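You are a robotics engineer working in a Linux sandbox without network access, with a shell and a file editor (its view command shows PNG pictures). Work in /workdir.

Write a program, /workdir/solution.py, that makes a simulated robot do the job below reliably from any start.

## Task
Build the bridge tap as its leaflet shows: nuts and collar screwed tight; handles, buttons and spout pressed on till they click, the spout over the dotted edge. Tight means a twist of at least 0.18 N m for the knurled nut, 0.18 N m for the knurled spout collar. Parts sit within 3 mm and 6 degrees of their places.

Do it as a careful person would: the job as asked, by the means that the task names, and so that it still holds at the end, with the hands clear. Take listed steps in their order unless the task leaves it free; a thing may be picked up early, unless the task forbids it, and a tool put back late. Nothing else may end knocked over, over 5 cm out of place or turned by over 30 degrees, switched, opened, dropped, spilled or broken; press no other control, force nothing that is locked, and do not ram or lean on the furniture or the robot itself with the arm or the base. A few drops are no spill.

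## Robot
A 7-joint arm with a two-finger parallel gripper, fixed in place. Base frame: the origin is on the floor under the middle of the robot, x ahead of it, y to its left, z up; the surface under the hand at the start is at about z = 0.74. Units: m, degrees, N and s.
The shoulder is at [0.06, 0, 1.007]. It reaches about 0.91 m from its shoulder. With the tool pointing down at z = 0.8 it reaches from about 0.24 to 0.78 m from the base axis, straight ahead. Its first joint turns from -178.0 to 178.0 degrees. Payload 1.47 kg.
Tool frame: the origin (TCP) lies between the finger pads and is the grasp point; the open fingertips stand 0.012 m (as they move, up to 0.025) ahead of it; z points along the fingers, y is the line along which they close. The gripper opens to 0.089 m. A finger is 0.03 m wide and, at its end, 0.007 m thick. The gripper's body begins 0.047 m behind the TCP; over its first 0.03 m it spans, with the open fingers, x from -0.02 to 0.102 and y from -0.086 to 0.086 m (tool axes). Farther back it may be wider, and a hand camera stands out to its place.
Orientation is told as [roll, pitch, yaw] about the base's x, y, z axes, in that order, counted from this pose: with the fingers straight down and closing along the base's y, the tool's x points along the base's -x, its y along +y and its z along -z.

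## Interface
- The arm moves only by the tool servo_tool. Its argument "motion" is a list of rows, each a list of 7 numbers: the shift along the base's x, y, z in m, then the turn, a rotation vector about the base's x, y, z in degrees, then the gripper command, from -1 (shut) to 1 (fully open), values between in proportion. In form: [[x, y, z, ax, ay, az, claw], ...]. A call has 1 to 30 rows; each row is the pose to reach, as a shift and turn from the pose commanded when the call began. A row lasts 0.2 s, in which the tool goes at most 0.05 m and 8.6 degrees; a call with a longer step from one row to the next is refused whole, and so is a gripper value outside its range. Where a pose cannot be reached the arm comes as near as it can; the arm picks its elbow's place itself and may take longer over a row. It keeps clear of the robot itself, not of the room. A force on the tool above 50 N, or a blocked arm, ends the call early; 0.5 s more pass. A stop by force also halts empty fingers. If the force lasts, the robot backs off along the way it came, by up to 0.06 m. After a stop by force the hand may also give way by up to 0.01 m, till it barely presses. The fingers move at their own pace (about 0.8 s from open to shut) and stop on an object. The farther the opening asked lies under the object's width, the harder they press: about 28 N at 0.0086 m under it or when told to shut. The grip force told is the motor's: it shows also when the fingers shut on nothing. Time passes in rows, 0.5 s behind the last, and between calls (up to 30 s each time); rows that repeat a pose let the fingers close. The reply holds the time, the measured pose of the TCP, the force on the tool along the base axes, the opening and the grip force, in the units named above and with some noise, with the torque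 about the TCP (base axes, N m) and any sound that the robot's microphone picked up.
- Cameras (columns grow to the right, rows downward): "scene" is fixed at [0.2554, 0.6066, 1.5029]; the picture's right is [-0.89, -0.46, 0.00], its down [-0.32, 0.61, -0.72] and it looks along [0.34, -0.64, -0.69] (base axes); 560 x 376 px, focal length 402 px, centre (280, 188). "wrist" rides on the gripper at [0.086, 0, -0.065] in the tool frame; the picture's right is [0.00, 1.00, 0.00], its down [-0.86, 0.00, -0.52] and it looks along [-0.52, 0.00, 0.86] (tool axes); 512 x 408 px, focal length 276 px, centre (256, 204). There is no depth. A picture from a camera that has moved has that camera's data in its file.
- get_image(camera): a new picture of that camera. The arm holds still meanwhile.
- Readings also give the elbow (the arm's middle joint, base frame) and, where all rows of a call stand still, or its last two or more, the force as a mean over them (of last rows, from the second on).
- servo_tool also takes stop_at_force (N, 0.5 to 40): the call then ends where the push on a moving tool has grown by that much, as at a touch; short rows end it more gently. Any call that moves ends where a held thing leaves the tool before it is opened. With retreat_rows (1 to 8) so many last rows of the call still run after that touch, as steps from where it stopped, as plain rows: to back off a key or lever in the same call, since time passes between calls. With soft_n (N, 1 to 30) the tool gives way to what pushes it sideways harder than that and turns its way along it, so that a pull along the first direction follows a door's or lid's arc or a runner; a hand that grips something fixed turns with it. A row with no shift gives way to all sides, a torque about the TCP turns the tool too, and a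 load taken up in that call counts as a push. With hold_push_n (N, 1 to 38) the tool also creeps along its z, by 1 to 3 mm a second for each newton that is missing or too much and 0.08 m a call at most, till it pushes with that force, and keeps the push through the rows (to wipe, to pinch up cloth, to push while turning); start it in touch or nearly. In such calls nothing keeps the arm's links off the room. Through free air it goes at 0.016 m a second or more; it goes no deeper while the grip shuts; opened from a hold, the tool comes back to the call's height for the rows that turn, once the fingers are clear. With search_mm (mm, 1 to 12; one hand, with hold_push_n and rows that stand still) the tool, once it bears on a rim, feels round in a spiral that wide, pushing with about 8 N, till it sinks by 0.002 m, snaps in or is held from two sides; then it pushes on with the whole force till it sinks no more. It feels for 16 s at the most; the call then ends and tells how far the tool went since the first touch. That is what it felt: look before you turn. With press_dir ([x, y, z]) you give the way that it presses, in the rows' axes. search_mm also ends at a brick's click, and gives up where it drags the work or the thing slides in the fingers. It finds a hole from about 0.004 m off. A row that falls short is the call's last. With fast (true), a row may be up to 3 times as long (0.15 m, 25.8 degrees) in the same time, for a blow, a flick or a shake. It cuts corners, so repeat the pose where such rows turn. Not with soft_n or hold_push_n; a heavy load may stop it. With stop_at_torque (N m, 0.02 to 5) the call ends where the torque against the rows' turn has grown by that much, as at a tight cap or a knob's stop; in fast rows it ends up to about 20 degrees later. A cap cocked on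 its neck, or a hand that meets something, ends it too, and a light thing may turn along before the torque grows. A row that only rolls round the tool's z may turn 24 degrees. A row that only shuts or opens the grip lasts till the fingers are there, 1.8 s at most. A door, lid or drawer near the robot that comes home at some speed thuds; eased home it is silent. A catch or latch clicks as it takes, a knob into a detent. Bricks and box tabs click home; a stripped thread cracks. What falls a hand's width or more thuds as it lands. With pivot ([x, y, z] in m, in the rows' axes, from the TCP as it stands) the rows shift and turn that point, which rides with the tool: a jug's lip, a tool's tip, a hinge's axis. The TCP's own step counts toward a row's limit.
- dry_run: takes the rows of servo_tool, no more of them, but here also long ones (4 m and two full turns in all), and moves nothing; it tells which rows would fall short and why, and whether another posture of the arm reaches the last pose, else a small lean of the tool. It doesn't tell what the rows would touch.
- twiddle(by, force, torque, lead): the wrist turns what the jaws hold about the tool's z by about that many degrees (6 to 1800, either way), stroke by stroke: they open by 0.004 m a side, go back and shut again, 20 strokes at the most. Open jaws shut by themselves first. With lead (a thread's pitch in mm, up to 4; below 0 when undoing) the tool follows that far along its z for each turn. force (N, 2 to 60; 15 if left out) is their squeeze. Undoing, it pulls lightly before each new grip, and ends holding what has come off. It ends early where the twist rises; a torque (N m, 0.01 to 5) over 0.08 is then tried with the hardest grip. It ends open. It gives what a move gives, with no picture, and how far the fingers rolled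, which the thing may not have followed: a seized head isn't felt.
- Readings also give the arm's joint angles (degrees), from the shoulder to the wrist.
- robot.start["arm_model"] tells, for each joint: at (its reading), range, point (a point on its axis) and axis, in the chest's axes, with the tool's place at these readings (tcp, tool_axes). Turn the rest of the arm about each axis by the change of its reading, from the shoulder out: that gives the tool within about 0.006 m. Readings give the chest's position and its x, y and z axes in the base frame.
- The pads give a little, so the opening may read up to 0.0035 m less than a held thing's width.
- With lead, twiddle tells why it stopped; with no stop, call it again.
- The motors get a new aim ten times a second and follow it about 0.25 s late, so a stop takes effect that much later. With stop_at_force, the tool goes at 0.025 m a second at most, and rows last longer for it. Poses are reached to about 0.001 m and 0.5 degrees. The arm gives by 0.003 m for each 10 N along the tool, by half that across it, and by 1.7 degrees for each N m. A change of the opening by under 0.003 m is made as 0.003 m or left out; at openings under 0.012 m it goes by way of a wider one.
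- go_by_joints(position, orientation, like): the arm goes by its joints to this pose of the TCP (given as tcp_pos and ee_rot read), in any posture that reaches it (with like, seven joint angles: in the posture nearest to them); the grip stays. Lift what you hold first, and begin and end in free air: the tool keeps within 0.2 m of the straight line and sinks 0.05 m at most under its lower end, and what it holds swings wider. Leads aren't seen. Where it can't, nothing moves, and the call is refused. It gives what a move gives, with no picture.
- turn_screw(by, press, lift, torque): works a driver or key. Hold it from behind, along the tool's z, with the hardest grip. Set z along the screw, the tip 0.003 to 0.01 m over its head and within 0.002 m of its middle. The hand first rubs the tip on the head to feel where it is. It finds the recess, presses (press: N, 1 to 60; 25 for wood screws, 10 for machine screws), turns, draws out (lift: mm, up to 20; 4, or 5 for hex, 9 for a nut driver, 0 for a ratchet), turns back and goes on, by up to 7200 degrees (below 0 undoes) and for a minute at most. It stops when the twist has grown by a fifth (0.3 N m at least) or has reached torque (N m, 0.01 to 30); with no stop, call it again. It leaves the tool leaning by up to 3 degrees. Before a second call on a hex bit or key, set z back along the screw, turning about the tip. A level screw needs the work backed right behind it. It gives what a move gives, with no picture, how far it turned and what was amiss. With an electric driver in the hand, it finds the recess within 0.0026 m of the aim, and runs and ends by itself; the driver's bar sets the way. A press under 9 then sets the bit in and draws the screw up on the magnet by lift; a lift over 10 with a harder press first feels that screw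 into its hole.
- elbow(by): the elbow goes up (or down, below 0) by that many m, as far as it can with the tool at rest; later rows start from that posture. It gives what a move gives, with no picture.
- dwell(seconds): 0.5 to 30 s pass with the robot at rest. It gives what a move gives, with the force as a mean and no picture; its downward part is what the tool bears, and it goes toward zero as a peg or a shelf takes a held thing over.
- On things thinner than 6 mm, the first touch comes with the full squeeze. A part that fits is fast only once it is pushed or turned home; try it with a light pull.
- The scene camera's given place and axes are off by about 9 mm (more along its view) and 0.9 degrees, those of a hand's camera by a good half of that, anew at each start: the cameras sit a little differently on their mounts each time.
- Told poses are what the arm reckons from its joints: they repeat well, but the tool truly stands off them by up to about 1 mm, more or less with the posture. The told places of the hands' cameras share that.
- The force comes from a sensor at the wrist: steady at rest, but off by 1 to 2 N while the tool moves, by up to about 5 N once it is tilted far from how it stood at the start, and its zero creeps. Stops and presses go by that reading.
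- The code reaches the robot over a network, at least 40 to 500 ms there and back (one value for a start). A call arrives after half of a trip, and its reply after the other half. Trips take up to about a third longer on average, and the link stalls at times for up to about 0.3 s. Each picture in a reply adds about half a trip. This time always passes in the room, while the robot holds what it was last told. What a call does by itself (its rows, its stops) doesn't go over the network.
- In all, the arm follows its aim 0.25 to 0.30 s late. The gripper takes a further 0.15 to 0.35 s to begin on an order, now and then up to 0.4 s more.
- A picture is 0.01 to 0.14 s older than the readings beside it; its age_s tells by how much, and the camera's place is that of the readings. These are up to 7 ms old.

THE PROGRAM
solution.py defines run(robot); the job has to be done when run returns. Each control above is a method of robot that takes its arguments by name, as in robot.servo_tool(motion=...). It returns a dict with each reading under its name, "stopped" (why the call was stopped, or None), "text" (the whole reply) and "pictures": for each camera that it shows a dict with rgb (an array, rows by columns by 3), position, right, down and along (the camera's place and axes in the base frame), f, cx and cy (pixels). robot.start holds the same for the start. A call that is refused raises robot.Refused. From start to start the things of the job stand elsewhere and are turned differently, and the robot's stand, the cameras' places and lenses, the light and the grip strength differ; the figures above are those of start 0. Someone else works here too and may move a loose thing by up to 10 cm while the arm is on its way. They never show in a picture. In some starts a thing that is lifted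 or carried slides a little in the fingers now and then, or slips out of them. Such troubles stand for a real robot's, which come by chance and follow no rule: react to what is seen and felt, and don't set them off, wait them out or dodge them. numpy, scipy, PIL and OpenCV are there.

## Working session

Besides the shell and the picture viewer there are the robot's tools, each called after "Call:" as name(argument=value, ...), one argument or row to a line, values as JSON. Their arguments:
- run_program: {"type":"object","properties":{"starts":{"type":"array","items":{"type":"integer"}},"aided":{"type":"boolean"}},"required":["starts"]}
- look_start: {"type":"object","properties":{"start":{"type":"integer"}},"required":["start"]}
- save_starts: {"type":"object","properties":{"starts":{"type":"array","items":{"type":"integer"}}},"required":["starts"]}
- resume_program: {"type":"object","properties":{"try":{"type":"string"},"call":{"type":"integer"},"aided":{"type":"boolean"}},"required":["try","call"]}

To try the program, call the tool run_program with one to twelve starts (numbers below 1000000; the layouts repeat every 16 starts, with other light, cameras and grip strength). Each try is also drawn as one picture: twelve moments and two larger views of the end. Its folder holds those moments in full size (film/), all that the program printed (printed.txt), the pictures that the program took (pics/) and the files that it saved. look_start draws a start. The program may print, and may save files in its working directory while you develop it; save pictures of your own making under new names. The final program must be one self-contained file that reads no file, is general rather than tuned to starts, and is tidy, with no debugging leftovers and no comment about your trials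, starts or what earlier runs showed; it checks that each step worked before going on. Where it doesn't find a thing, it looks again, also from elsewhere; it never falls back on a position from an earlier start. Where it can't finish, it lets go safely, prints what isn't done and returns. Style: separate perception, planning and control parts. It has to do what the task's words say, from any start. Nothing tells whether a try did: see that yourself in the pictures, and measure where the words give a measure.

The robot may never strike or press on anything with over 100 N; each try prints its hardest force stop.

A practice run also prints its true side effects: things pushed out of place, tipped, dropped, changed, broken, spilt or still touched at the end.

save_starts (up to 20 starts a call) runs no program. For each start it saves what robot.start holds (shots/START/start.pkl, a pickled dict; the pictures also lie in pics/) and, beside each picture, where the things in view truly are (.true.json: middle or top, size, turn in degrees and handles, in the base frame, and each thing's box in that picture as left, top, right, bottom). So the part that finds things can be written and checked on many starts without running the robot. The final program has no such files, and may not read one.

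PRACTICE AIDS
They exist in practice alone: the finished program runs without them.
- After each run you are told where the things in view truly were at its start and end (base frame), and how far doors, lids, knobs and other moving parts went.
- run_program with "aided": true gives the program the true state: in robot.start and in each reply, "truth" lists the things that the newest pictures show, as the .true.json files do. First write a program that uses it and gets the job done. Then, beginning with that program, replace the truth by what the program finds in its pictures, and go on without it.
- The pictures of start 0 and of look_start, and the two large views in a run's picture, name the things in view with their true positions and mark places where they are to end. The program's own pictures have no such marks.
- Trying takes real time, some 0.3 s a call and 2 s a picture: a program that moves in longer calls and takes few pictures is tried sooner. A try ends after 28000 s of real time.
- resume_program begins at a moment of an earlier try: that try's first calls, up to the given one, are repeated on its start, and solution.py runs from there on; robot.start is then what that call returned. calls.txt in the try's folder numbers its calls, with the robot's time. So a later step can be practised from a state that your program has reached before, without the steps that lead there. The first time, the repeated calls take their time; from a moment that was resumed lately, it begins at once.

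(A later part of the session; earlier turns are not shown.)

```bash
cd /workdir; cat src/58_grasps.py src/55_paths.py src/50_kinematics.py
```

```text
@dataclass
class Grasp:
    pose: np.ndarray      # of the tool, in the part's frame
    width: float          # of the part between the pads
    opening: float        # of the fingers as they come and go


def pad_holds(band, leans):
    """Ways to hold a band with the pads closing along its y: tool poses in the part's frame, and their costs."""
    heights = np.linspace(band.low + 2, band.high - 2, min(int((band.high - band.low) / 8 + 1.5) | 1, 7))
    lean, height, across, depth = grid(leans, heights, (-11, -5.5, 0, 5.5, 11), (2, 3.5, 6, 8, 14))
    poses = (shift(band.offset * MM, 0, height * MM) @ turn(Y, lean) @ DOWN
             @ shift(across * MM, 0, depth * MM - tip_reach(band.width)))
    off_middle = np.abs(height - heights.mean()) / (band.high - band.low)
    return poses, 5 / depth + (across / 12) ** 2 + off_middle + 2 / band.radius


def lowest_hand_point(poses, width):
    """The height of the hand's lowest corner at each tool pose."""
    corners = np.concatenate([solid.corners() for solid in finger_solids(width) + PALM_SOLIDS])
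    corners = corners[ConvexHull(corners).vertices]
    return (poses[..., 2, :3] @ corners.T).min(-1) + poses[..., 2, 3]


def hand_fits(kind, grasp):
    """Whether the hand can come up to the part and shut with only its pads touching."""
    points = apply(inverse(grasp.pose), kind.skin)
    on_the_way = points + np.array([0, 0.01, 0.022, 0.036])[:, None, None] * Z
    return (distance_to(finger_solids(grasp.width), points).min() > -0.0008
            and distance_to(finger_solids(grasp.opening) + PALM_SOLIDS, on_the_way).min() > 0.002)


class GraspPlanner:
    """Chooses how to take a part and where to put it down."""

    STANDOFF = 0.05
    LINK_MARGIN = 0.004      # between other things and the spheres around the arm
    SLACK = 0.012            # how far the fingers may slide down the spout as they press it home
    BELOW_ARCH = 0.14        # the height on the spout up to which the TCP keeps the pads off its bend
    YAWS = np.arange(0, 360, 15)
    SLANTED = turn(Z, (90, 270)) @ shift(z=0.11) @ turn(Y, -30) @ DOWN @ shift(z=-0.017)      # typical, on the spout

    def __init__(self, paths, gaps=(0.014, 0.008), margin=0.002):
        self.paths = paths
        self.scene = paths.scene
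        self.gaps = gaps          # by how much the fingers open wider than a part, as far as there is room
        self.margin = margin      # between the hand and other things

    def room(self, tools, width, opening, without=None, lift=STANDOFF):
        """The room around the hand as it comes along its z, shuts and lifts; negative where that can't be done."""
        standing, ground = self.scene.standing(without), self.scene.ground()[:2]
        points = np.concatenate([hand_points(width), hand_points(opening)])
        room = np.where(self.paths.kinematics.may_reach(tools), 0.02, -1)
        backs = [tools @ shift(z=-back) for back in (0, self.STANDOFF, 0.022)]
        for poses in backs + [shift(z=lift) @ tools, shift(z=lift / 2) @ tools]:
            left = np.flatnonzero(room > 0)
            if len(left):
                joints, reached = self.paths.kinematics.solve(poses[left])
                centres, radii = self.paths.kinematics.link_spheres(joints)
                hand = apply(poses[left], points)
                room[left] = np.minimum.reduce([
                    room[left], np.where(reached, 1, -1),
                    (distance_to(ground + standing, centres, 0.1) - radii).min(1) - self.LINK_MARGIN,
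                    distance_to(standing, hand, 0.025).min(1) - self.margin,
                    np.where(distance_to(ground, hand, 0.005).min(1) > 0.0012, 1, -1)])
        return room

    def upright(self, part, tips, joints):
        """A grasp along a standing part's axis, with the fingertips that high above its foot; or None."""
        width = part.kind.bands[0].width
        yaws = np.arange(0, 360, part.kind.period or 15)
        grasps = turn(Z, yaws) @ shift(z=tips + tip_reach(width)) @ DOWN
        tools = part.pose @ grasps
        for gap in self.gaps:
            room = self.room(tools, width, width + gap, part)
            if room.max() > 0:
                cost = self._awkwardness(tools, part.middle, joints, part) - np.minimum(room, 0.01) / 0.004
                return Grasp(grasps[np.where(room > 0, cost, np.inf).argmin()], width, width + gap)
        return None

    def _awkwardness(self, tools, target, joints, subject=None):
        """A cost for the wrist's roll, and for things between the camera at its standoff and the target."""
        roll = wrapped(self.paths.kinematics.guess(tools)[:, 6])
        cameras = apply(tools, CAMERA_PLACE[None] - self.STANDOFF * Z)
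        rays = target + (cameras - target) * np.linspace(0.2, 1, 20)[:, None]
        hidden = distance_to(self.scene.standing(subject), rays).min(1) < 0.012
        return np.abs(roll - joints[6]) / 180 + (roll / 140) ** 4 + 2 * hidden

    def mounting_pose(self, place, period, grasp, lift, joints):
        """The place, turned about its axis by so many periods that the grasp best reaches it from above; or None."""
        places = place @ turn(Z, np.arange(0, 360, period or 15))
        tools = places @ grasp.pose
        room = self.room(shift(z=0.006) @ tools, grasp.width, grasp.opening, lift=lift)
        cost = self._awkwardness(tools, position(place) + 0.03 * Z, joints) - room / 0.005
        return places[np.where(room > 0, cost, np.inf).argmin()] if room.max() > 0 else None

    def _seems_free(self, tools, width, without):
        """A quick test of reach and of a few of the hand's points."""
        opening = width + self.gaps[-1]
        tips = np.concatenate([solid.corners() for solid in finger_solids(opening)[::5]])
        free = (self.paths.kinematics.may_reach(tools)
                & (lowest_hand_point(tools, width) > self.scene.board[2, 3] - BOARD_THICKNESS))
        for points in (tips, hand_points(opening)[::-40], hand_points(opening)[::9]):
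            if free.any():
                gaps = distance_to(self.scene.solids(without), apply(tools[free], points), 0.005)
                free[free] = gaps.min(1) > self.margin - 0.0008
        return free

    def _likely_holds(self, part, leans, bands=None):
        """The pad holds, from all sides, that seem free: their spins, unspun poses, widths and costs."""
        found = []
        level_spin = 0 if part.kind.period else np.degrees(np.arctan2(part.pose[2, 1], part.pose[2, 0]))
        for band in bands or part.kind.bands:
            poses, costs = pad_holds(band, leans)
            for spin in np.add(band.spins, level_spin):
                tools = part.pose @ turn(Z, spin) @ poses
                free = self._seems_free(tools, band.width, part)
                found.append((np.full(free.sum(), spin), poses[free], np.full(free.sum(), band.width),
                              costs[free] + lean_of(tools[free]) / 50))
        return [np.concatenate(column) for column in zip(*found)]

    def _workable(self, part, poses, widths, costs):
        """Yields the index and the Grasp of the holds that work where the part lies, roughly the cheapest first."""
        costs = costs + np.random.default_rng(0).uniform(0, 0.5, len(costs))
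        for batch in by_cost(costs, np.isfinite(costs), 32)[:150]:
            batch = batch[self.paths.usable(part.pose @ poses[batch], np.zeros((1, 3)), self.scene.solids(part),
                                            self.LINK_MARGIN)]
            for width, gap in product(np.unique(widths[batch]), self.gaps):
                some = [i for i in batch[widths[batch] == width]
                        if hand_fits(part.kind, Grasp(poses[i], width, width + gap))]
                if some:
                    room = self.room(part.pose @ poses[some], width, width + gap, part)
                    yield from ((i, Grasp(poses[i], width, width + gap)) for i in np.array(some)[room > 0])

    def slanted(self, spout, place):
        """A grasp for the spout that serves both where it lies and at its place; or None.

        The pads close on the straight tube, in the plane of the arch so that its weight can't swing it,
        and the camera sees its foot.
        """
        spins, poses, widths, costs = self._likely_holds(spout, np.arange(-90, 91, 15))
        poses = turn(Z, spins) @ poses
        costs += np.abs(wrapped(spins - 90, 180)) / 10
        sight_of_foot = angle_between(position(poses @ shift_by(CAMERA_PLACE)), Z)
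        costs += np.where(sight_of_foot > 30, np.maximum(40 - sight_of_foot, 0) / 5, np.inf)
        lifted = shift(z=2 * self.STANDOFF) @ place
        costs[~self.paths.kinematics.may_reach(lifted @ poses) | (poses[:, 2, 3] > self.BELOW_ARCH)] = np.inf
        costs[~self._seems_free(place @ poses, SPOUT.bands[0].width, spout)] = np.inf
        for _, grasp in self._workable(spout, poses, widths, costs):
            tools = shift(z=np.array([0, -self.SLACK])) @ place @ grasp.pose
            if self.room(tools, grasp.width, grasp.opening, spout, 2 * self.STANDOFF).min() > 0.001:
                return grasp
        return None

    def restanding(self, part):
        """A grasp and a pose on free ground that bring the part nearer to standing within reach; or None.

        A part that is too far over is first laid on its side, and so is the spout, which can't stand.
        A small part may be let go a little askew or aloft.
        """
        bands, tilts, askew = None, np.arange(0, tilt_of(part.pose) + 45, 90), np.array([0, 8, 16, -8, -16])
        if part.kind is SPOUT:
            bands, tilts, askew = [replace(SPOUT.bands[0], spins=(90, 270))], [90], np.zeros(1)
        spins, poses, widths, costs = self._likely_holds(part, np.arange(-180, 180, 7.5), bands)
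        for tilt in tilts:
            attitudes = turn(Y, np.r_[tilt + askew, -tilt - askew])
            hull = apply(turn(Z, 90), part.kind.shape.hull)
            attitudes = shift(z=-apply(attitudes, hull)[..., 2].min(1)) @ attitudes
            tools = attitudes[:, None] @ poses
            aloft = np.zeros(tools.shape[:2])
            for width in np.unique(widths):
                aloft[:, widths == width] = np.maximum(0.002 - lowest_hand_point(tools[:, widths == width], width), 0)
            extra = np.abs(np.tile(askew, 2))[:, None] / 8 + aloft / 0.002 + lean_of(tools) / 50
            extra[aloft > 0.005] = np.inf
            best = extra.argmin(0)
            for i, grasp in islice(self._workable(part, turn(Z, spins) @ poses, widths, costs + extra.min(0)), 12):
                attitude = shift(z=aloft[best[i], i]) @ attitudes[best[i]] @ turn(Z, -spins[i])
                place = self.free_place(part.kind, attitude, grasp, part)
                if place is not None:
                    return grasp, place
        return None

    def dragging(self, part):
        """A tool pose with the shut fingertips on top of a part, and a shift that draws it nearer; or None."""
        inward = unit((self.paths.kinematics.shoulder - part.middle) * [1, 1, 0])
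        points = apply(part.pose, part.kind.shape.points)
        top = points[points[:, 2] > points[:, 2].max() - MM]
        touch = top[np.argsort(-top @ inward)[:len(top) * 2 // 5]].mean(0)
        yaw, lean, roll = grid(np.arange(-90, 91, 15), np.arange(0, 70, 4), (0, 180))
        tools = turn_onto(X, inward) @ turn(Z, yaw) @ turn(Y, lean) @ DOWN @ turn(Z, roll)
        tips = apply(tools, np.concatenate([solid.corners() for solid in finger_solids(0)[::5]]))
        lowest = tips[..., 2:] < tips[..., 2:].min(1, keepdims=True) + MM
        tools = placed_at(tools, touch - (tips * lowest).sum(1) / lowest.sum(1))
        room = self.room(tools, 0, 0, part)
        tools, yaw, room = tools[room > 0], yaw[room > 0], room[room > 0]
        for way in 0.05 * turn(Z, (0, 25, -25, 50, -50, 75, -75))[:, :3, :3] @ inward if len(tools) else ():
            track = shift_by(np.linspace(0 * way, way, 4))
            if distance_to(self.scene.standing(part), apply(track @ part.pose, part.kind.skin)).min() > 0.004:
                least = np.min([room] + [self.room(stage @ tools, 0, 0, part) for stage in track[1:]], 0)
                if least.max() > 0:
                    return tools[np.where(least > 0, least - np.abs(yaw) * 1e-4, -np.inf).argmax()], way
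        return None

    def free_place(self, kind, attitude, grasp, without=None):
        """Where on level, open ground and well within reach a held part can be put down in that attitude; or None."""
        size, shoulder = 0.01, self.paths.kinematics.shoulder
        x, y = np.meshgrid(np.arange(-0.34, 0.341, size), np.arange(-0.6, 0.601, size), indexing="ij")
        outside = np.maximum(np.abs(x) - 0.125, np.abs(y) - 0.37)
        cells = apply(self.scene.board, np.stack([x, y, -BOARD_THICKNESS * (outside > 0)], -1))
        space = np.minimum(distance_to(self.scene.standing(without), cells + 0.015 * Z, 0.07), 3 * np.abs(outside))
        away = norm((cells - shoulder)[..., :2])
        rows, columns = np.nonzero((space > 0.03) & (away > 0.33) & (away < 0.66))
        rows, columns = rows[::3], columns[::3]
        attitudes = turn(Z, self.YAWS) @ shift_by(-apply(attitude, kind.shape.middle[None])[0] * [1, 1, 0]) @ attitude
        footprints = apply(turn(Z, -yaw_of(self.scene.board)) @ attitudes, kind.skin[::4])[..., :2] / size
        spaces = ndimage.map_coordinates(space, [rows[:, None, None] + footprints[..., 0],
                                                 columns[:, None, None] + footprints[..., 1]], order=1).min(-1)
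        spots = cells[rows, columns]
        costs = np.abs(away[rows, columns] - 0.52) / 0.1 - spaces.max(1) / 0.012 + np.abs(outside[rows, columns]) / 0.15
        costs[spaces.max(1) < 0.022] = np.inf
        for _ in range(6):
            if np.isinf(costs).all():
                break
            best = costs.argmin()
            costs[norm(spots - spots[best]) < 0.06] = np.inf
            places = shift_by(spots[best]) @ attitudes[spaces[best] > 0.7 * spaces[best].max()]
            tools = places @ grasp.pose
            room = self.room(tools, grasp.width, grasp.opening, without)
            if room.max() > 0.004:
                outward = axis_of(tools) @ unit((spots[best] - shoulder) * [1, 1, 0])
                cost = self._awkwardness(tools, spots[best], np.zeros(7), without) - room / 0.005 - 2 * outward
                if kind is SPOUT:      # it should lie so that it can be taken up for mounting
                    rooms = [self.room(places @ hold, grasp.width, grasp.opening, without) for hold in self.SLANTED]
                    cost += 10 * (np.maximum(*rooms) < 0.002)
                return places[np.where(room > 0.004, cost, np.inf).argmin()]
        return None

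class Pathfinder:
    """Finds postures, viewpoints and paths that keep the arm and the hand clear of the scene."""

    MARGIN = 0.018

    def __init__(self, kinematics, scene):
        self.kinematics = kinematics
        self.scene = scene

    def clearance(self, joints, poses, points, solids):
        """How far the arm's links and the given tool points stay from the solids, for each pose."""
        centres, radii = self.kinematics.link_spheres(joints)
        links = (distance_to(solids, centres, 0.1) - radii).min(1)
        tool = apply(poses, points)
        above_unknown = tool[..., 2].min(1) - self.scene.unknown_below
        return np.minimum.reduce([links, distance_to(solids, tool, 0.03).min(1), above_unknown])

    def usable(self, poses, points, solids, margin):
        """Which poses can be reached with that much room around the given tool points."""
        good = self.kinematics.may_reach(poses)
        if good.any():
            joints, reached = self.kinematics.solve(poses[good])
            if reached.any():
                reached[reached] = self.clearance(joints[reached], poses[good][reached], points, solids) > margin
            good[good] = reached
        return good

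    def viewpoint(self, target, distance, points, joints, earlier=(), slant=30, subject=None):
        """A tool pose that shows the target from about that distance and slant, unlike earlier sight lines."""
        yaw, pitch, bearing, stretch = grid(np.arange(0, 360, 15), (-30, -15, 0, 15, 30, 45, 60),
                                            (6, 18, 32), (1, 1.2, 1.5, 1.9, 2.4))
        poses = turn(Z, yaw) @ turn(Y, pitch) @ DOWN
        sights = axis_of(poses @ turn(Y, -bearing))
        cameras = target - sights * (distance * stretch)[:, None]
        poses = placed_at(poses, cameras - poses[:, :3, :3] @ CAMERA_PLACE)
        cost = (np.abs(angle_between(sights, -Z) - slant) / 15 + np.abs(pitch) / 40 + np.abs(bearing - 28) / 60
                + 3 * (stretch - 1) + np.abs(self.kinematics.guess(poses)[:, 6] - joints[6]) / 200)
        for sight in earlier:
            cost += 4 * np.maximum(0, 1 - angle_between(sights, sight) / 42)
        rays = target - sights[:, None] * np.arange(0.03, distance, 0.006)[:, None]
        hiding = self.scene.ground()[:2] + self.scene.standing(subject)
        cost += 400 * np.maximum(0, 0.014 - distance_to(hiding, rays).min(1))
        solids = self.scene.solids()
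        for batch in by_cost(cost, self.kinematics.may_reach(poses)):
            good = self.usable(poses[batch], points, solids, self.MARGIN)
            if good.any():
                return poses[batch[good][0]]
        return None

    def route(self, joints, goal, points, solids):
        """Joint angles to pass through on the way to the goal pose, with as wide a margin as can be had; or None."""
        routes = (self._route(joints, goal, points, solids, self.MARGIN * share, taper)
                  for share, taper in ((1, 0.15), (0.55, 0.15), (0.25, 0.15), (0.4, 0.03)))
        return next((route for route in routes if route is not None), None)

    def _route(self, joints, goal, points, solids, margin, taper):
        start = self.kinematics.forward(joints[None])[0][0]
        poses = np.concatenate([[start, goal], self._refuges(start), self._refuges(goal)])
        nodes, good = self.kinematics.solve(poses)
        if not good[1]:
            return None
        nodes[0] = joints
        room = self.clearance(nodes, poses, points, solids)
        good = good & (room > margin / 2)
        good[:2] = True
        nodes, poses, room = nodes[good], poses[good], np.minimum(room[good], margin)
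        lengths = (norm(position(poses)[:, None] - position(poses)) + 0.06
                   + norm((nodes[:, None] - nodes)[..., 3:]) / 1500)
        checked = set()
        while True:
            total, before = dijkstra(lengths, indices=0, return_predecessors=True)
            if np.isinf(total[1]):
                return None
            chain = [1]
            while chain[0] != 0:
                chain.insert(0, before[chain[0]])
            edges = [edge for edge in zip(chain, chain[1:]) if edge not in checked]
            if not edges:
                return nodes[chain]
            for a, b in edges:
                checked.add((a, b))
                if not self._is_free(nodes[a], nodes[b], room[a], room[b], margin, taper, points, solids):
                    lengths[a, b] = lengths[b, a] = np.inf
                    break

    def refuge(self, pose, points, solids):
        """The pose itself if it is clear of the solids, else the nearest one behind or above it that is; or None."""
        poses = np.concatenate([[pose], self._refuges(pose)])
        poses = poses[self.usable(poses, points, solids, 0.005)]
        return min(poses, key=lambda other: norm(position(other) - position(pose)), default=None)

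    def _refuges(self, pose):
        """Poses behind, above and robot-ward of a pose, through which a path may lead."""
        inward = unit((self.kinematics.shoulder - position(pose)) * [1, 1, 0])
        upright = placed_at(turn_onto(axis_of(pose), -Z) @ pose, position(pose))
        rise, pull = grid((0.03, 0.06, 0.1, 0.15, 0.21, 0.28, 0.34), (0, 0.4, 0.9))
        lifts = shift_by(rise[:, None] * (Z + pull[:, None] * inward))
        backs = pose @ shift(z=-np.array([0.02, 0.05, 0.1, 0.16]))
        return np.concatenate([backs, lifts @ pose] + [lifts[9:] @ upright] * bool(tilt_of(pose) < 170))

    def _is_free(self, a, b, room_a, room_b, margin, taper, points, solids):
        """Whether a straight move of the joints keeps the margin, which may taper toward tight ends."""
        levers = np.array([0.8, 0.8, 0.5, 0.55, 0.3, 0.3, 0.11])
        count = int(norm(np.radians(b - a) * levers) / 0.012) + 3
        joints = np.linspace(a, b, count)
        poses = self.kinematics.forward(joints)[0]
        gone = np.r_[0, np.cumsum(norm(np.diff(position(poses), axis=0)))]
        needed = np.minimum(room_a + taper * gone, room_b + taper * (gone[-1] - gone))
        needed = np.minimum(needed, margin) - 0.0015
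        for first in range(0, count, 12):
            part = slice(first, first + 12)
            if (self.clearance(joints[part], poses[part], points, solids) < needed[part]).any():
                return False
        return True


def by_cost(cost, allowed=True, size=32):
    """Batches of indices, the cheapest first."""
    order = np.argsort(cost)
    order = order[np.broadcast_to(allowed, cost.shape)[order]]
    return [order[first:first + size] for first in range(0, len(order), size)]


# ======================================================================================
# Planning
# ======================================================================================

class Kinematics:
    """The arm's geometry as the robot tells it. Postures are solved with the elbow up."""

    ELBOW_UP = np.array([0.0, 35, 0, 80, 0, 65, 0])
    LEAST_BEND = 32      # of the elbow joint, which keeps the arm from stretching fully
    BODY_RADIUS = 0.2    # the TCP keeps that far from the arm's own column
    STIFFNESS = np.array([1500, 1500, 1000, 1000, 1000, 800, 800])      # of the joints, N m per radian

    def __init__(self, start):
        model = start["arm_model"]
        chest = shift_by(start["chest position"])
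        tool = shift_by(model["tcp"])
        tool[:3, :3] = Rotation.from_matrix(np.transpose(model["tool_axes"])).as_matrix()
        self.tool = chest @ tool
        self.rest = np.array(model["at"], float)
        self.limits = np.array(model["range"], float) + [4, -4]
        self.axes = unit(model["axis"])
        self.points = apply(chest, np.array(model["point"], float))
        self.shoulder = self.points[1]

    def forward(self, joints):
        """Tool poses, and a point on each joint's axis and its direction, for rows of joint angles."""
        chain = np.tile(np.eye(4), (len(joints), 1, 1))
        points, axes = [], []
        for point, axis, angles in zip(self.points, self.axes, (joints - self.rest).T):
            points.append(chain[:, :3, :3] @ point + position(chain))
            axes.append(chain[:, :3, :3] @ axis)
            link = turn(axis, angles)
            link[:, :3, 3] = point - link[:, :3, :3] @ point
            chain = chain @ link
        return chain @ self.tool, np.stack(points, 1), np.stack(axes, 1)

    def jacobian(self, joints):
        """Tool poses, and the tool's shift and turn for each radian of each joint."""
        poses, points, axes = self.forward(joints)
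        columns = np.concatenate([np.cross(axes, position(poses)[:, None] - points), axes], -1)
        return poses, np.swapaxes(columns, 1, 2)

    def give(self, joints, force):
        """The step by which the tool's aim must lead its pose for it to exert that force."""
        (pose,), (jacobian,) = self.jacobian(joints[None])
        step = jacobian @ (jacobian[:3].T @ force / self.STIFFNESS)
        shifted = step[:3] + 0.00015 * (force + axis_of(pose) * (axis_of(pose) @ force))
        return np.r_[shifted, np.degrees(step[3:])] / 0.84

    def guess(self, poses):
        """Rough joint angles: the arm swung toward each pose, and the hand rolled to suit it."""
        joints = np.tile(self.ELBOW_UP, (len(poses), 1))
        left = inverse(self.forward(joints[:1])[0])
        offsets = position(poses) - self.shoulder
        joints[:, 0] = np.degrees(np.arctan2(offsets[:, 1], offsets[:, 0]))
        left = left @ turn(Z, -joints[:, 0]) @ poses
        joints[:, 6] = np.degrees(np.arctan2(left[:, 1, 0] - left[:, 0, 1], left[:, 0, 0] + left[:, 1, 1]))
        return joints

    def solve(self, poses):
        """Joint angles for the poses, and which of the poses can be reached."""
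        joints = self.guess(poses)
        weights = np.array([1, 1, 1, 0.3, 0.3, 0.3])
        for _ in range(16):
            reached, jacobian = self.jacobian(joints)
            errors = step_between(reached, poses) * weights
            errors[:, 3:] = np.radians(errors[:, 3:])
            jacobian = jacobian * weights[:, None]
            jacobian[:, :, 2] = 0
            transposed = np.swapaxes(jacobian, 1, 2)
            change = np.degrees(transposed @ np.linalg.solve(jacobian @ transposed + 2e-4 * np.eye(6),
                                                             errors[..., None]))[..., 0]
            joints += change * np.minimum(1, 25 / (np.abs(change).max(1, keepdims=True) + 1e-9))
            joints[:, 3] = np.maximum(joints[:, 3], self.LEAST_BEND)
        joints[:, 6] = wrapped(joints[:, 6])
        within = ((joints > self.limits[:, 0]) & (joints < self.limits[:, 1])).all(1)
        off_body = norm((position(poses) - self.shoulder)[:, :2]) > self.BODY_RADIUS
        return joints, within & off_body & (norm(errors) < 0.0005)

    def link_spheres(self, joints):
        """Centres and radii of spheres that cover the upper arm, the elbow, the crooked forearm and the wrist."""
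        _, points, axes = self.forward(joints)
        shoulder, upper, elbow, wrist, flange = (points[:, i] for i in (1, 2, 3, 5, 6))
        spheres = [(shoulder + (upper - shoulder) * share, 0.058) for share in (0.35, 0.5, 0.65, 0.8, 1.0)]
        spheres += [(elbow + axes[:, 3] * aside, 0.05) for aside in (-0.06, -0.025, 0.01)]
        spheres += [(wrist - axes[:, 4] * back, 0.05) for back in np.arange(0, 0.33, 0.04)]
        spheres += [(wrist - axes[:, 4] * back - axes[:, 5] * aside, 0.046)
                    for back, aside in ((0, 0.062), (0.045, 0.062), (0.09, 0.058), (0.135, 0.04))]
        spheres += [(flange - axes[:, 6] * back, 0.05) for back in (0, 0.05, 0.1)]
        centres, radii = zip(*spheres)
        return np.stack(centres, 1), np.array(radii)

    def may_reach(self, poses):
        """A quick test that weeds out most poses that are too far away."""
        flange = position(poses) - 0.247 * axis_of(poses) - self.shoulder
        along = (flange * axis_of(poses)).sum(-1)
        across = np.sqrt(np.maximum(norm(flange) ** 2 - along ** 2, 0))
        return np.hypot(across - 0.076, along) < 0.65
```

```bash
cd /workdir; cat src/70_control.py src/80_observer.py
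```

```text
# ======================================================================================
# Control
# ======================================================================================

class Arm:
    """The robot's controls in terms of poses. `aim` follows the pose last commanded."""

    YIELD = 0.00012      # m for each N, by which a pressing tool gives way to the side in each round

    def __init__(self, robot, kinematics):
        self.robot = robot
        self.kinematics = kinematics
        self.reading = robot.start
        self.aim = self.pose
        self.asked_opening = self.opening
        self.free_force = self.force      # what the sensor read just before the last touch
        self.clicked = False
        self.held = None             # the Part in the hand, with its pose in the tool frame
        self.grasp = None
        self.lost = None             # a Part that has left the fingers, with the pose where that was noticed

    @property
    def pose(self):
        pose = shift_by(self.reading["tcp_pos"])
        pose[:3, :3] = Rotation.from_euler("xyz", self.reading["ee_rot"], degrees=True).as_matrix()
        return pose @ DOWN

    @property
    def joints(self):
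        return np.array(self.reading["joint angles"], float)

    @property
    def opening(self):
        return self.reading["gripper_width"]

    @property
    def force(self):
        return np.array(self.reading.get("mean force", self.reading["force"]), float)

    def _call(self, control, **arguments):
        try:
            self.reading = control(**arguments)
        except self.robot.Refused as refusal:
            raise NoWay(f"a move was refused: {refusal}") from refusal
        self.clicked |= any(line.startswith("heard") and ("snap" in line or "click" in line)
                            for line in self.reading["text"].splitlines())

    def follow(self, waypoints, goal):
        """Goes through the joint waypoints to the goal pose, in hops that stay close to the planned path."""
        hops = []
        for a, b in zip(waypoints, waypoints[1:]):
            count = int(max(np.abs(b - a)[:6].max() / 40, abs(b - a)[6] / 170)) + 1
            hops.extend(np.linspace(a, b, count + 1)[1:])
        poses = self.kinematics.forward(np.array(hops))[0]
        poses[-1] = goal
        for joints, pose in zip(hops, poses):
            angles = Rotation.from_matrix((pose @ DOWN)[:3, :3]).as_euler("xyz", degrees=True)
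            try:
                self._call(self.robot.go_by_joints, position=position(pose).tolist(), orientation=angles.tolist(),
                           like=joints.tolist())
                self.aim = pose
            except NoWay:
                self.slide(pose, 0.03)
            if self.reading["stopped"]:
                raise self._shortfall()

    def _shortfall(self):
        """Takes the arm's aim back to where a move has ended early; returns the setback that this is."""
        self.aim, reason = self.pose, self.reading["stopped"] or "out of reach"
        has_met_something = "blocked" in reason or "passed its limit" in reason
        return (Bump if has_met_something else NoWay)(f"a move fell short: {reason}")

    def slide(self, goal, stride=0.01, guard=None, hold=0):
        """Goes straight to the goal, stride by stride. With a guard force, tells whether it touched on the way."""
        whole = step_between(self.aim, goal)
        count = int(max(norm(whole[:3]) / stride, norm(whole[3:]) / 6)) + 1
        poses = nudged(self.aim, whole * np.r_[np.arange(1, count + 1) / count, np.ones(hold)][:, None])
        claw = float(np.clip(2 * self.asked_opening / FULL_OPENING - 1, -1, 1))
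        options = {"stop_at_force": guard} if guard else {}
        for first in range(0, len(poses), 30):
            start, batch = self.aim, poses[first:first + 30]
            rows = [step + [claw] for step in step_between(start, batch).tolist()]
            self._call(self.robot.servo_tool, motion=rows, **options)
            self.aim = batch[-1]
            if guard and "as much as was asked" in (self.reading["stopped"] or ""):
                step = step_between(start, batch[-1])
                share = (position(self.pose) - position(start)) @ step[:3] / max(step[:3] @ step[:3], 1e-12)
                self.aim = nudged(start, step * np.clip(share, 0, 1))
                return True
            if self.reading["stopped"] or "out of reach" in self.reading["text"]:
                raise self._shortfall()
        return False

    def rest(self, rows=3):
        """Holds still till the readings are steady."""
        self.slide(self.aim, hold=rows - 1)

    def steer(self, goal, stride=0.01, guard=None, hold=0):
        """Like slide, but aims off by the servo's present error, so that the measured pose comes to the goal."""
        return self.slide(nudged(self.aim, step_between(self.pose, goal)), stride, guard, hold)

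    def settle(self, goal, stride=0.01):
        for _ in range(3):
            self.steer(goal, stride, hold=3)
            if norm(position(self.pose) - position(goal)) < 0.00025:
                break

    def rise(self, height):
        self.slide(shift(z=height) @ self.aim, 0.008, hold=1)

    def withdraw(self, distance):
        self.slide(self.aim @ shift(z=-distance), 0.008, hold=1)

    def feel_down(self, depth, stride=0.002):
        """Goes down gently, and tells whether it touched something."""
        self.free_force = self.force
        return self.slide(shift(z=-depth) @ self.aim, stride, guard=3, hold=1)

    def open_to(self, opening):
        self.asked_opening, self.held = min(opening, FULL_OPENING), None
        for _ in range(3):
            self.slide(self.aim)
            if abs(self.opening - self.asked_opening) < 0.003:
                break

    def grip(self, kind, grasp):
        self.asked_opening = 0
        self.slide(self.aim)
        self.rest()
        self.held, self.grasp = Part(kind, inverse(grasp.pose)), grasp
        self.check_hold()

    def check_hold(self):
        if self.held and not -0.0045 < self.opening - self.grasp.width < 0.003:
            self.lost, self.held = Part(self.held.kind, self.pose @ self.held.pose), None
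            raise Setback(f"the {self.lost.kind.name} is not in the fingers as it should be")

    def points(self):
        """Points on the hand and on what it holds, in the tool frame."""
        points = hand_points(self.opening)
        return np.concatenate([points, apply(self.held.pose, self.held.kind.skin)]) if self.held else points

    def press(self, most, lowest, way=-Z):
        """Pushes that way, harder and harder, till a click, the force `most` or the TCP height `lowest`."""
        line, force, idle_rounds = self.aim, min(8, most), 0

        def level():
            return shift(z=self.pose[2, 3] - line[2, 3]) @ line

        for _ in range(30):
            height = self.pose[2, 3]
            try:
                self.slide(nudged(level(), self.kinematics.give(self.joints, force * way)), 0.003, hold=3)
            except Setback:      # the arm is blocked, and can press no harder
                break
            line = shift_by(self.YIELD * (self.force - self.free_force + force * way) * [1, 1, 0]) @ line
            is_stuck = height - self.pose[2, 3] < 0.001
            idle_rounds = idle_rounds + 1 if is_stuck and force >= most else 0
            if self.clicked or self.pose[2, 3] < lowest or idle_rounds == 2:
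                break
            force = min(force + 6 * is_stuck, most)
        self.slide(level(), 0.006, hold=2)

    def screw(self, torque, pitch, most_turns):
        """Screws down what is between the fingers, which end open; tells whether it came tight."""
        for _ in range(most_turns):
            self._call(self.robot.twiddle, by=360, force=20, lead=pitch, torque=torque)
            self.aim, self.asked_opening, self.held = self.pose, self.opening, None
            if "rose to the torque asked" in (self.reading["stopped"] or ""):
                return True
        return False

    def picture(self):
        return self.robot.get_image(camera="wrist")["pictures"]["wrist"]


class Mover:
    """Moves the arm along planned paths, and picks parts up and puts them down."""

    def __init__(self, arm, paths):
        self.arm = arm
        self.paths = paths
        self.scene = paths.scene

    def travel(self, goal):
        waypoints = self.paths.route(self.arm.joints, goal, self.arm.points(), self.scene.solids())
        if waypoints is None:
            raise NoWay("there is no clear way for the arm")
        self.arm.follow(waypoints, goal)
        self.arm.rest()
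        self.arm.check_hold()

    def take(self, part, grasp):
        """From the standoff: comes up to the part and grips it."""
        tool = part.pose @ grasp.pose
        self.arm.settle(tool @ shift(z=-0.04))
        if self.arm.steer(tool @ shift(z=-0.001), 0.005, guard=6, hold=3):
            raise Setback(f"the hand met something on its way to the {part.kind.name}")
        self.arm.settle(tool, 0.002)
        self.scene.forget(part)
        self.arm.grip(part.kind, grasp)

    def lift(self):
        """Lifts the held part; one that holds fast is let go."""
        if self.arm.slide(shift(z=GraspPlanner.STANDOFF) @ self.arm.aim, 0.008, guard=14, hold=1):
            self.release()
            raise Setback("the part holds fast")
        self.arm.check_hold()

    def put_down(self, place):
        """From above the place: lowers the held part till it is there or touches, lets go and withdraws."""
        tool = place @ inverse(self.arm.held.pose)
        if not self.arm.steer(shift(z=0.008) @ tool, 0.005, guard=5, hold=3):
            self.arm.feel_down(self.arm.pose[2, 3] - tool[2, 3] + 0.0005)
        self.release()
        self.arm.withdraw(GraspPlanner.STANDOFF)

    def drag(self, part, tool, way):
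        """Sets the shut fingertips on a part that is too far away to be gripped, and draws it along the ground."""
        arm = self.arm
        arm.open_to(0)
        self.travel(shift(z=0.012) @ tool @ shift(z=-GraspPlanner.STANDOFF))
        arm.settle(shift(z=0.012) @ tool @ shift(z=-0.02))
        arm.settle(shift(z=0.004) @ tool, 0.005)
        if arm.feel_down(0.009, 0.001):
            for share in (0, 0.06, 0.06, 0.12, 0.26, 0.5):
                lacking = np.clip(5 - (arm.force - arm.free_force)[2], -2, 4)
                bearing = nudged(arm.aim, arm.kinematics.give(arm.joints, -lacking * Z))
                arm.slide(shift_by(share * way) @ bearing, 0.001, hold=3)
            part.pose = shift_by(way) @ part.pose
        arm.rise(GraspPlanner.STANDOFF)

    def release(self):
        """Lets go of the held part, which then counts as loose."""
        self.scene.loose.append(Part(self.arm.held.kind, self.arm.pose @ self.arm.held.pose))
        self.arm.open_to(self.arm.grasp.opening)

    def back_off(self):
        """Opens the empty hand a little and draws it back, as far as the arm has room for that."""
        self.arm.open_to(self.arm.opening + 0.008)
        backs, solids = self.arm.pose @ shift(z=-np.array([0.04, 0.07, 0.1])), self.scene.solids()
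        if self.paths.usable(backs[:1], np.zeros((1, 3)), solids, 0)[0]:
            self.arm.withdraw(0.1 if self.paths.usable(backs[1:], self.arm.points(), solids, 0.004).all() else 0.04)

class Observer:
    """Takes the camera to where it can see, and keeps the scene up to date."""

    OVERVIEW = [(0, 0), (-0.1, -0.3), (0.12, -0.3), (0.16, 0), (0.12, 0.28), (-0.1, 0.3), (-0.14, 0)]
    LEAST_SCORES = {SEAT: 40, NUT: 42, BUSH: 20, COLLAR: 60}      # for the kinds that a bare socket resembles

    def __init__(self, mover):
        self.mover = mover
        self.arm, self.paths, self.scene = mover.arm, mover.paths, mover.scene
        self.camera = Camera()
        self.slip_at_grip = None
        self.last_missed = np.zeros(3)      # where a part last seemed to have gone

    def snap(self):
        return View(self.arm.picture(), self.camera, self.arm.pose, self.arm.opening)

    def look(self, target, distance, slant, count=1, subject=None, earlier=()):
        """Pictures of the target from up to `count` different sides, with the fingers opened out of the way."""
        views, sights = [], [unit(target - position(view.pose)) for view in earlier]
        for _ in range(count + 2):
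            points = self.arm.points()
            if not self.arm.held:
                points = np.concatenate([points, hand_points(FULL_OPENING), JAW_SPACE])
            tool = self.paths.viewpoint(target, distance, points, self.arm.joints, sights, slant, subject)
            if tool is None:
                break
            sights.append(unit(target - apply(tool, CAMERA_PLACE[None])[0]))
            with suppress(NoWay):
                self.mover.travel(tool)
                if not self.arm.held and self.arm.asked_opening < FULL_OPENING:
                    self.arm.open_to(FULL_OPENING)
                views.append(self.snap())
            if len(views) == count:
                break
        return views

    def must_see(self, *arguments):
        """Like look, where there is no going on without a picture."""
        views = self.look(*arguments)
        if not views:
            raise NoWay("the camera can't get to where it would see")
        return views

    def look_over(self, frame, places, distance):
        return [view for x, y in places for view in self.look(position(frame @ shift(x, y)), distance, 5)]

    def survey(self):
        """Finds the tap, then everything around it, and calibrates the camera on the way."""
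        self.arm.rise(max(0, self.scene.unknown_below + 0.07 - self.arm.pose[2, 3]))
        self.scene.body, views = self._find_body()
        views += self.look_over(self.scene.body, self.OVERVIEW, 0.4)
        self.scene.body, _ = fit_body(views, self.scene.body, (6, 4, 2), (0.008, 0.008, 0.008, 3))
        self.scene.map_fixtures(views)
        self.scene.unknown_below = self.scene.board[2, 3] + 0.06
        near = self.must_see(position(self.scene.body @ shift(z=0.11)), 0.18, 33, 3)
        for side, slant in product((RED_SIDE, BLUE_SIDE), (10, 35)):
            near += self.look(position(self.scene.body @ shift(0, side * MM, 0.11)), 0.15, slant, earlier=near[-3:])
        self.scene.body, share = calibrate(self.camera, near, self.scene.body)
        if share < 0.35:
            raise Setback("the pictures of the tap's body don't agree")
        self.scene.map_fixtures(views)
        self.scene.map_parts(views)
        self.scene.unknown_below = 0

    def _find_body(self):
        """Looks first where the scene camera points, then all over the arm's reach."""
        fixed = self.arm.robot.start["pictures"]["scene"]
        eye, along = np.array(fixed["position"]), np.array(fixed["along"])
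        first = eye + along * (NOMINAL_BOARD_HEIGHT - eye[2]) / along[2]
        ring = position(turn(Z, [0, -30, 30, -60, 60, -15, 15, -45, 45]) @ shift(0.62, 0, NOMINAL_BOARD_HEIGHT))
        views = []
        for target in [first, first, *ring]:
            views += self.look(target, 0.4, 15, earlier=views[-1:])
            body = find_body(views[-3:], NOMINAL_BOARD_HEIGHT)
            if body is not None:
                return body, views
        raise Setback("the tap's body is not to be seen")

    def find(self, kind):
        """A loose part of that kind, looked at from close by just now.

        The likeliest guesses are inspected first; between them and less likely ones come wider and wider searches.
        """
        def rank(part):
            ease = -tilt_of(part.pose) / 300 - norm(part.middle - self.paths.kinematics.shoulder)
            return part.promise(kind), np.isinf(part.belief), ease

        for least_promise, search in ((-1, lambda: self.sweep(1)), (-2.5, lambda: self.search_slab(kind)),
                                      (-4, lambda: self.sweep(1.6)), (-8, lambda: None)):
            for _ in range(15):
                guess = max(self.scene.loose, key=rank, default=None)
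                if guess is None or guess.promise(kind) < least_promise:
                    break
                part = self.inspect(guess)
                if part and part.kind is kind and part.belief > least_promise:
                    return part
            search()
        raise Unfinished(f"no {kind.name} is to be found")

    def search_slab(self, kind):
        """Looks for a part that has come to lie on the body's slab, among the pillars."""
        for side in (RED_SIDE, MIDDLE, BLUE_SIDE):
            middle = self.scene.body @ shift(0, side * MM, 0.055)
            views = self.look(position(middle), 0.19, 35, 3)
            for spot in position(middle @ shift(*grid((-0.036, 0, 0.036), (-0.025, 0.025)))):
                part = views and self.scene.identify(views, spot, [kind])
                if part and part.share > Scene.LEAST_SHARE:
                    self.scene.loose.append(part)

    def sweep(self, spread):
        """Looks over the board and its surroundings once more, from lower down."""
        lengthwise = np.linspace(-0.34, 0.34, 5) * np.sqrt(spread)
        places = [(-0.12 * spread, y) for y in lengthwise] + [(0.11, y) for y in lengthwise[::-1]]
        views = self.look_over(self.scene.board, places, 0.26 * np.sqrt(spread))
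        self.scene.loose = [part for part in self.scene.loose if part.belief > 1 or part.views]
        self.scene.map_parts(views)

    def inspect(self, guess):
        """Looks at a part from three sides; returns what truly lies there, if anything does."""
        if guess.kind is SPOUT:
            return self._inspect_spout(guess)
        views = self.look(guess.middle, 0.16, 30, 3, guess)
        self.scene.forget(guess)
        part = self.scene.identify(views, guess.middle) if views else None
        is_expected = part and part.kind is guess.kind and norm(part.middle - guess.middle) < 0.012 and guess.belief > 1
        if part and part.share > Scene.LEAST_SHARE * (0.55 if is_expected else 1):
            is_lying = abs(tilt_of(part.pose) - 90) < 20
            if part.kind.two_faced and axis_of(part.pose) @ (axis_of(guess.pose) if is_lying else Z) < 0:
                part.pose = part.pose @ part.kind.flip
            part.views, part.belief = views, max(part.belief, guess.belief) if is_expected else part.belief
            if guess.views and part.kind is guess.kind:
                part.evidence = {}
            self.scene.refine(part, views)
            self.scene.loose.append(part)
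        else:
            self.scene.bare.append(guess.middle)
        self.scene.map_parts(views)
        if part not in self.scene.loose and guess.belief > 1:
            self.search_below(guess)
        return part if part in self.scene.loose else None

    def uprightness(self, part):
        """Looks very closely at a standing two-faced part; the result is low if its chamfer is on top."""
        views = self.look(part.middle, 0.115, 35, 3, part)
        return uprightness(part, part.views + views, self.scene.standing(part))

    def _inspect_spout(self, spout):
        """The spout is looked for where it was last, and then as lying farther and farther around there."""
        for reach in (0, 0.14, 0.28):
            if reach:
                views = self.must_see(spout.middle, 0.3 + reach / 2, 15, 3, spout)
                spout.pose, _ = recognise_spout(views, spout.middle * [1, 1, 0] + self.scene.board[2, 3] * Z,
                                                self.scene.ground(), reach)
            spout.views = self.must_see(spout.middle, 0.26, 45 if tilt_of(spout.pose) < 10 else 25, 3, spout)
            before = spout.pose
            self.scene.refine(spout, spout.views)
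            if share_in_place(SPOUT, spout.views, spout.pose, self.scene.standing(spout)) > Scene.LEAST_SHARE:
                self.scene.loose = [part for part in self.scene.loose
                                    if part is spout or distance_to(spout.solids, part.middle) > 0.005]
                self.scene.keep_out = []
                return spout
            spout.pose = before
        raise Unfinished("the spout is not to be found")

    def search_below(self, lost):
        """Looks from well above for a part that has left the fingers or its place."""
        spot = lost.middle * [1, 1, 0] + (self.scene.board[2, 3] + 0.01) * Z
        if lost.kind is SPOUT:
            self.scene.loose.append(Part(SPOUT, shift_by(spot) @ turn(X, 90) @ shift_by(-SPOUT.shape.middle)))
        else:
            self.scene.map_parts(self.look(spot, 0.3, 15, 3))

    def confirm(self, part):
        """A last look at a part from the standoff: it must still be there.

        One that was missed from here before, and then found in place, just shows badly from this side.
        """
        view, solids = self.snap(), self.scene.standing(part)
        now, *before = (evidence(part.kind.shape, part.pose[None], each, 0.001)[0] for each in [view] + part.views)
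        if part.kind is SPOUT:
            may_be_gone = share_in_place(SPOUT, [view], part.pose, solids) < Scene.LEAST_SHARE
        else:
            may_be_gone = view.shows(part.middle[None], solids)[0]
        if not may_be_gone or now > 0.3 * np.mean(before):
            self.scene.refine(part, part.views + [view])
        elif norm(part.middle - self.last_missed) > 0.004:
            self.last_missed = part.middle
            raise Setback(f"the {part.kind.name} does not show where it was")

    def examine(self, kind, home, rise):
        """The part of that kind that sits between its home and `rise` above that, if there is one."""
        if kind is SPOUT:
            return self._examine_spout(home, rise)
        part = Part(kind, home @ shift(z=rise / 2))
        self.scene.loose = [other for other in self.scene.loose if norm(other.middle - part.middle) > 0.03] + [part]
        try:
            views = self.must_see(part.middle, 0.16, 40, 2, part)
        finally:
            self.scene.forget(part)
        pose, score = find_on_socket(kind, views, home, rise, self.scene.tap())
        return Part(kind, pose, views=views) if score > self.LEAST_SCORES.get(kind, 12) else None

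    def _examine_spout(self, home, rise):
        """Till the spout is found, here or elsewhere, the arm keeps out of all the room in which it may stand."""
        sweep = moved(SPOUT_SWEEP, home)
        self.scene.keep_out = moved(SPOUT.solids, home) + moved(SPOUT.solids, home @ shift(z=rise))
        refuge = self.paths.refuge(self.arm.pose, self.arm.points(), self.scene.solids() + sweep)
        if refuge is None:
            raise Setback("the hand can't get away from the spout's place")
        self.mover.travel(refuge)
        self.scene.keep_out = sweep
        known = next((part for part in self.scene.loose if part.kind is SPOUT), None)
        views = self.must_see(position(home) + 0.15 * Z, 0.3, 45, 3, known)
        pose, share = find_spout_on_socket(views, home, rise, self.scene.tap())
        if share < 0.35:
            if not known:
                self.search_below(Part(SPOUT, home))
            return None
        self.scene.forget(known)
        self.scene.keep_out = []
        return Part(SPOUT, pose, views=views)

    def locate_body(self, view):
        """Refines the body's pose on one picture, taken from the working posture; tells whether that bore it out."""
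        hiding = [solid for part in self.scene.mounted for solid in moved(part.solids, self.scene.body)]
        hiding += moved(self.arm.held.solids, view.tool)
        body, share = fit_body([view], self.scene.body, (4, 3, 2, 1.5), (0.002, 0.002, 0.0001, 0.5), hiding)
        if share > 0.3:
            self.scene.body = body
        return share > 0.3

    def relocate_body(self):
        """Looks for the body afresh, in case it has been moved."""
        before = self.scene.body
        views = self.look(position(before), 0.36, 15, 3)
        body = find_body(views, before[2, 3])
        if body is None:
            raise Setback("the tap's body is not to be seen")
        body, _ = fit_body(views, shift(z=before[2, 3] - body[2, 3]) @ body, (6, 4, 2, 1.5), (0.008, 0.008, 0.0001, 3))
        if norm(apply(body, BODY_EDGES[0]) - apply(before, BODY_EDGES[0])).max() > 0.003:
            self.scene.body = body

    def note_grip(self):
        """Looks at a small part just gripped, so that later pictures can be compared with this one."""
        if self.arm.held.kind is not SPOUT:
            self.slip_at_grip, _ = fit_slip(self.arm.held, self.snap(), np.zeros(3))

    def locate_held(self, view):
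        """Finds how the held part has slipped in the fingers, as far as that shows; it must still be held well."""
        held = self.arm.held
        if held.kind is SPOUT:
            slip, share = find_slip(held, view, np.zeros(3))
            slip *= [1, abs(slip[1]) > 1.2, 0]
            is_well_held = share > 0.3 and -0.006 < slip[0] < 0.018 and abs(slip[1]) < 6
        else:
            slip = find_slip(held, view, self.slip_at_grip)[0] - self.slip_at_grip
            slip *= [abs(slip[0]) > 0.002, abs(slip[1]) * held.kind.height > 0.11, 0]
            is_well_held = abs(slip[0]) < 0.008 and abs(slip[1]) < 9
        held.pose = slipped(held.pose, view.opening, slip)
        if not is_well_held:
            raise Setback(f"the {held.kind.name} has slipped in the fingers")
```

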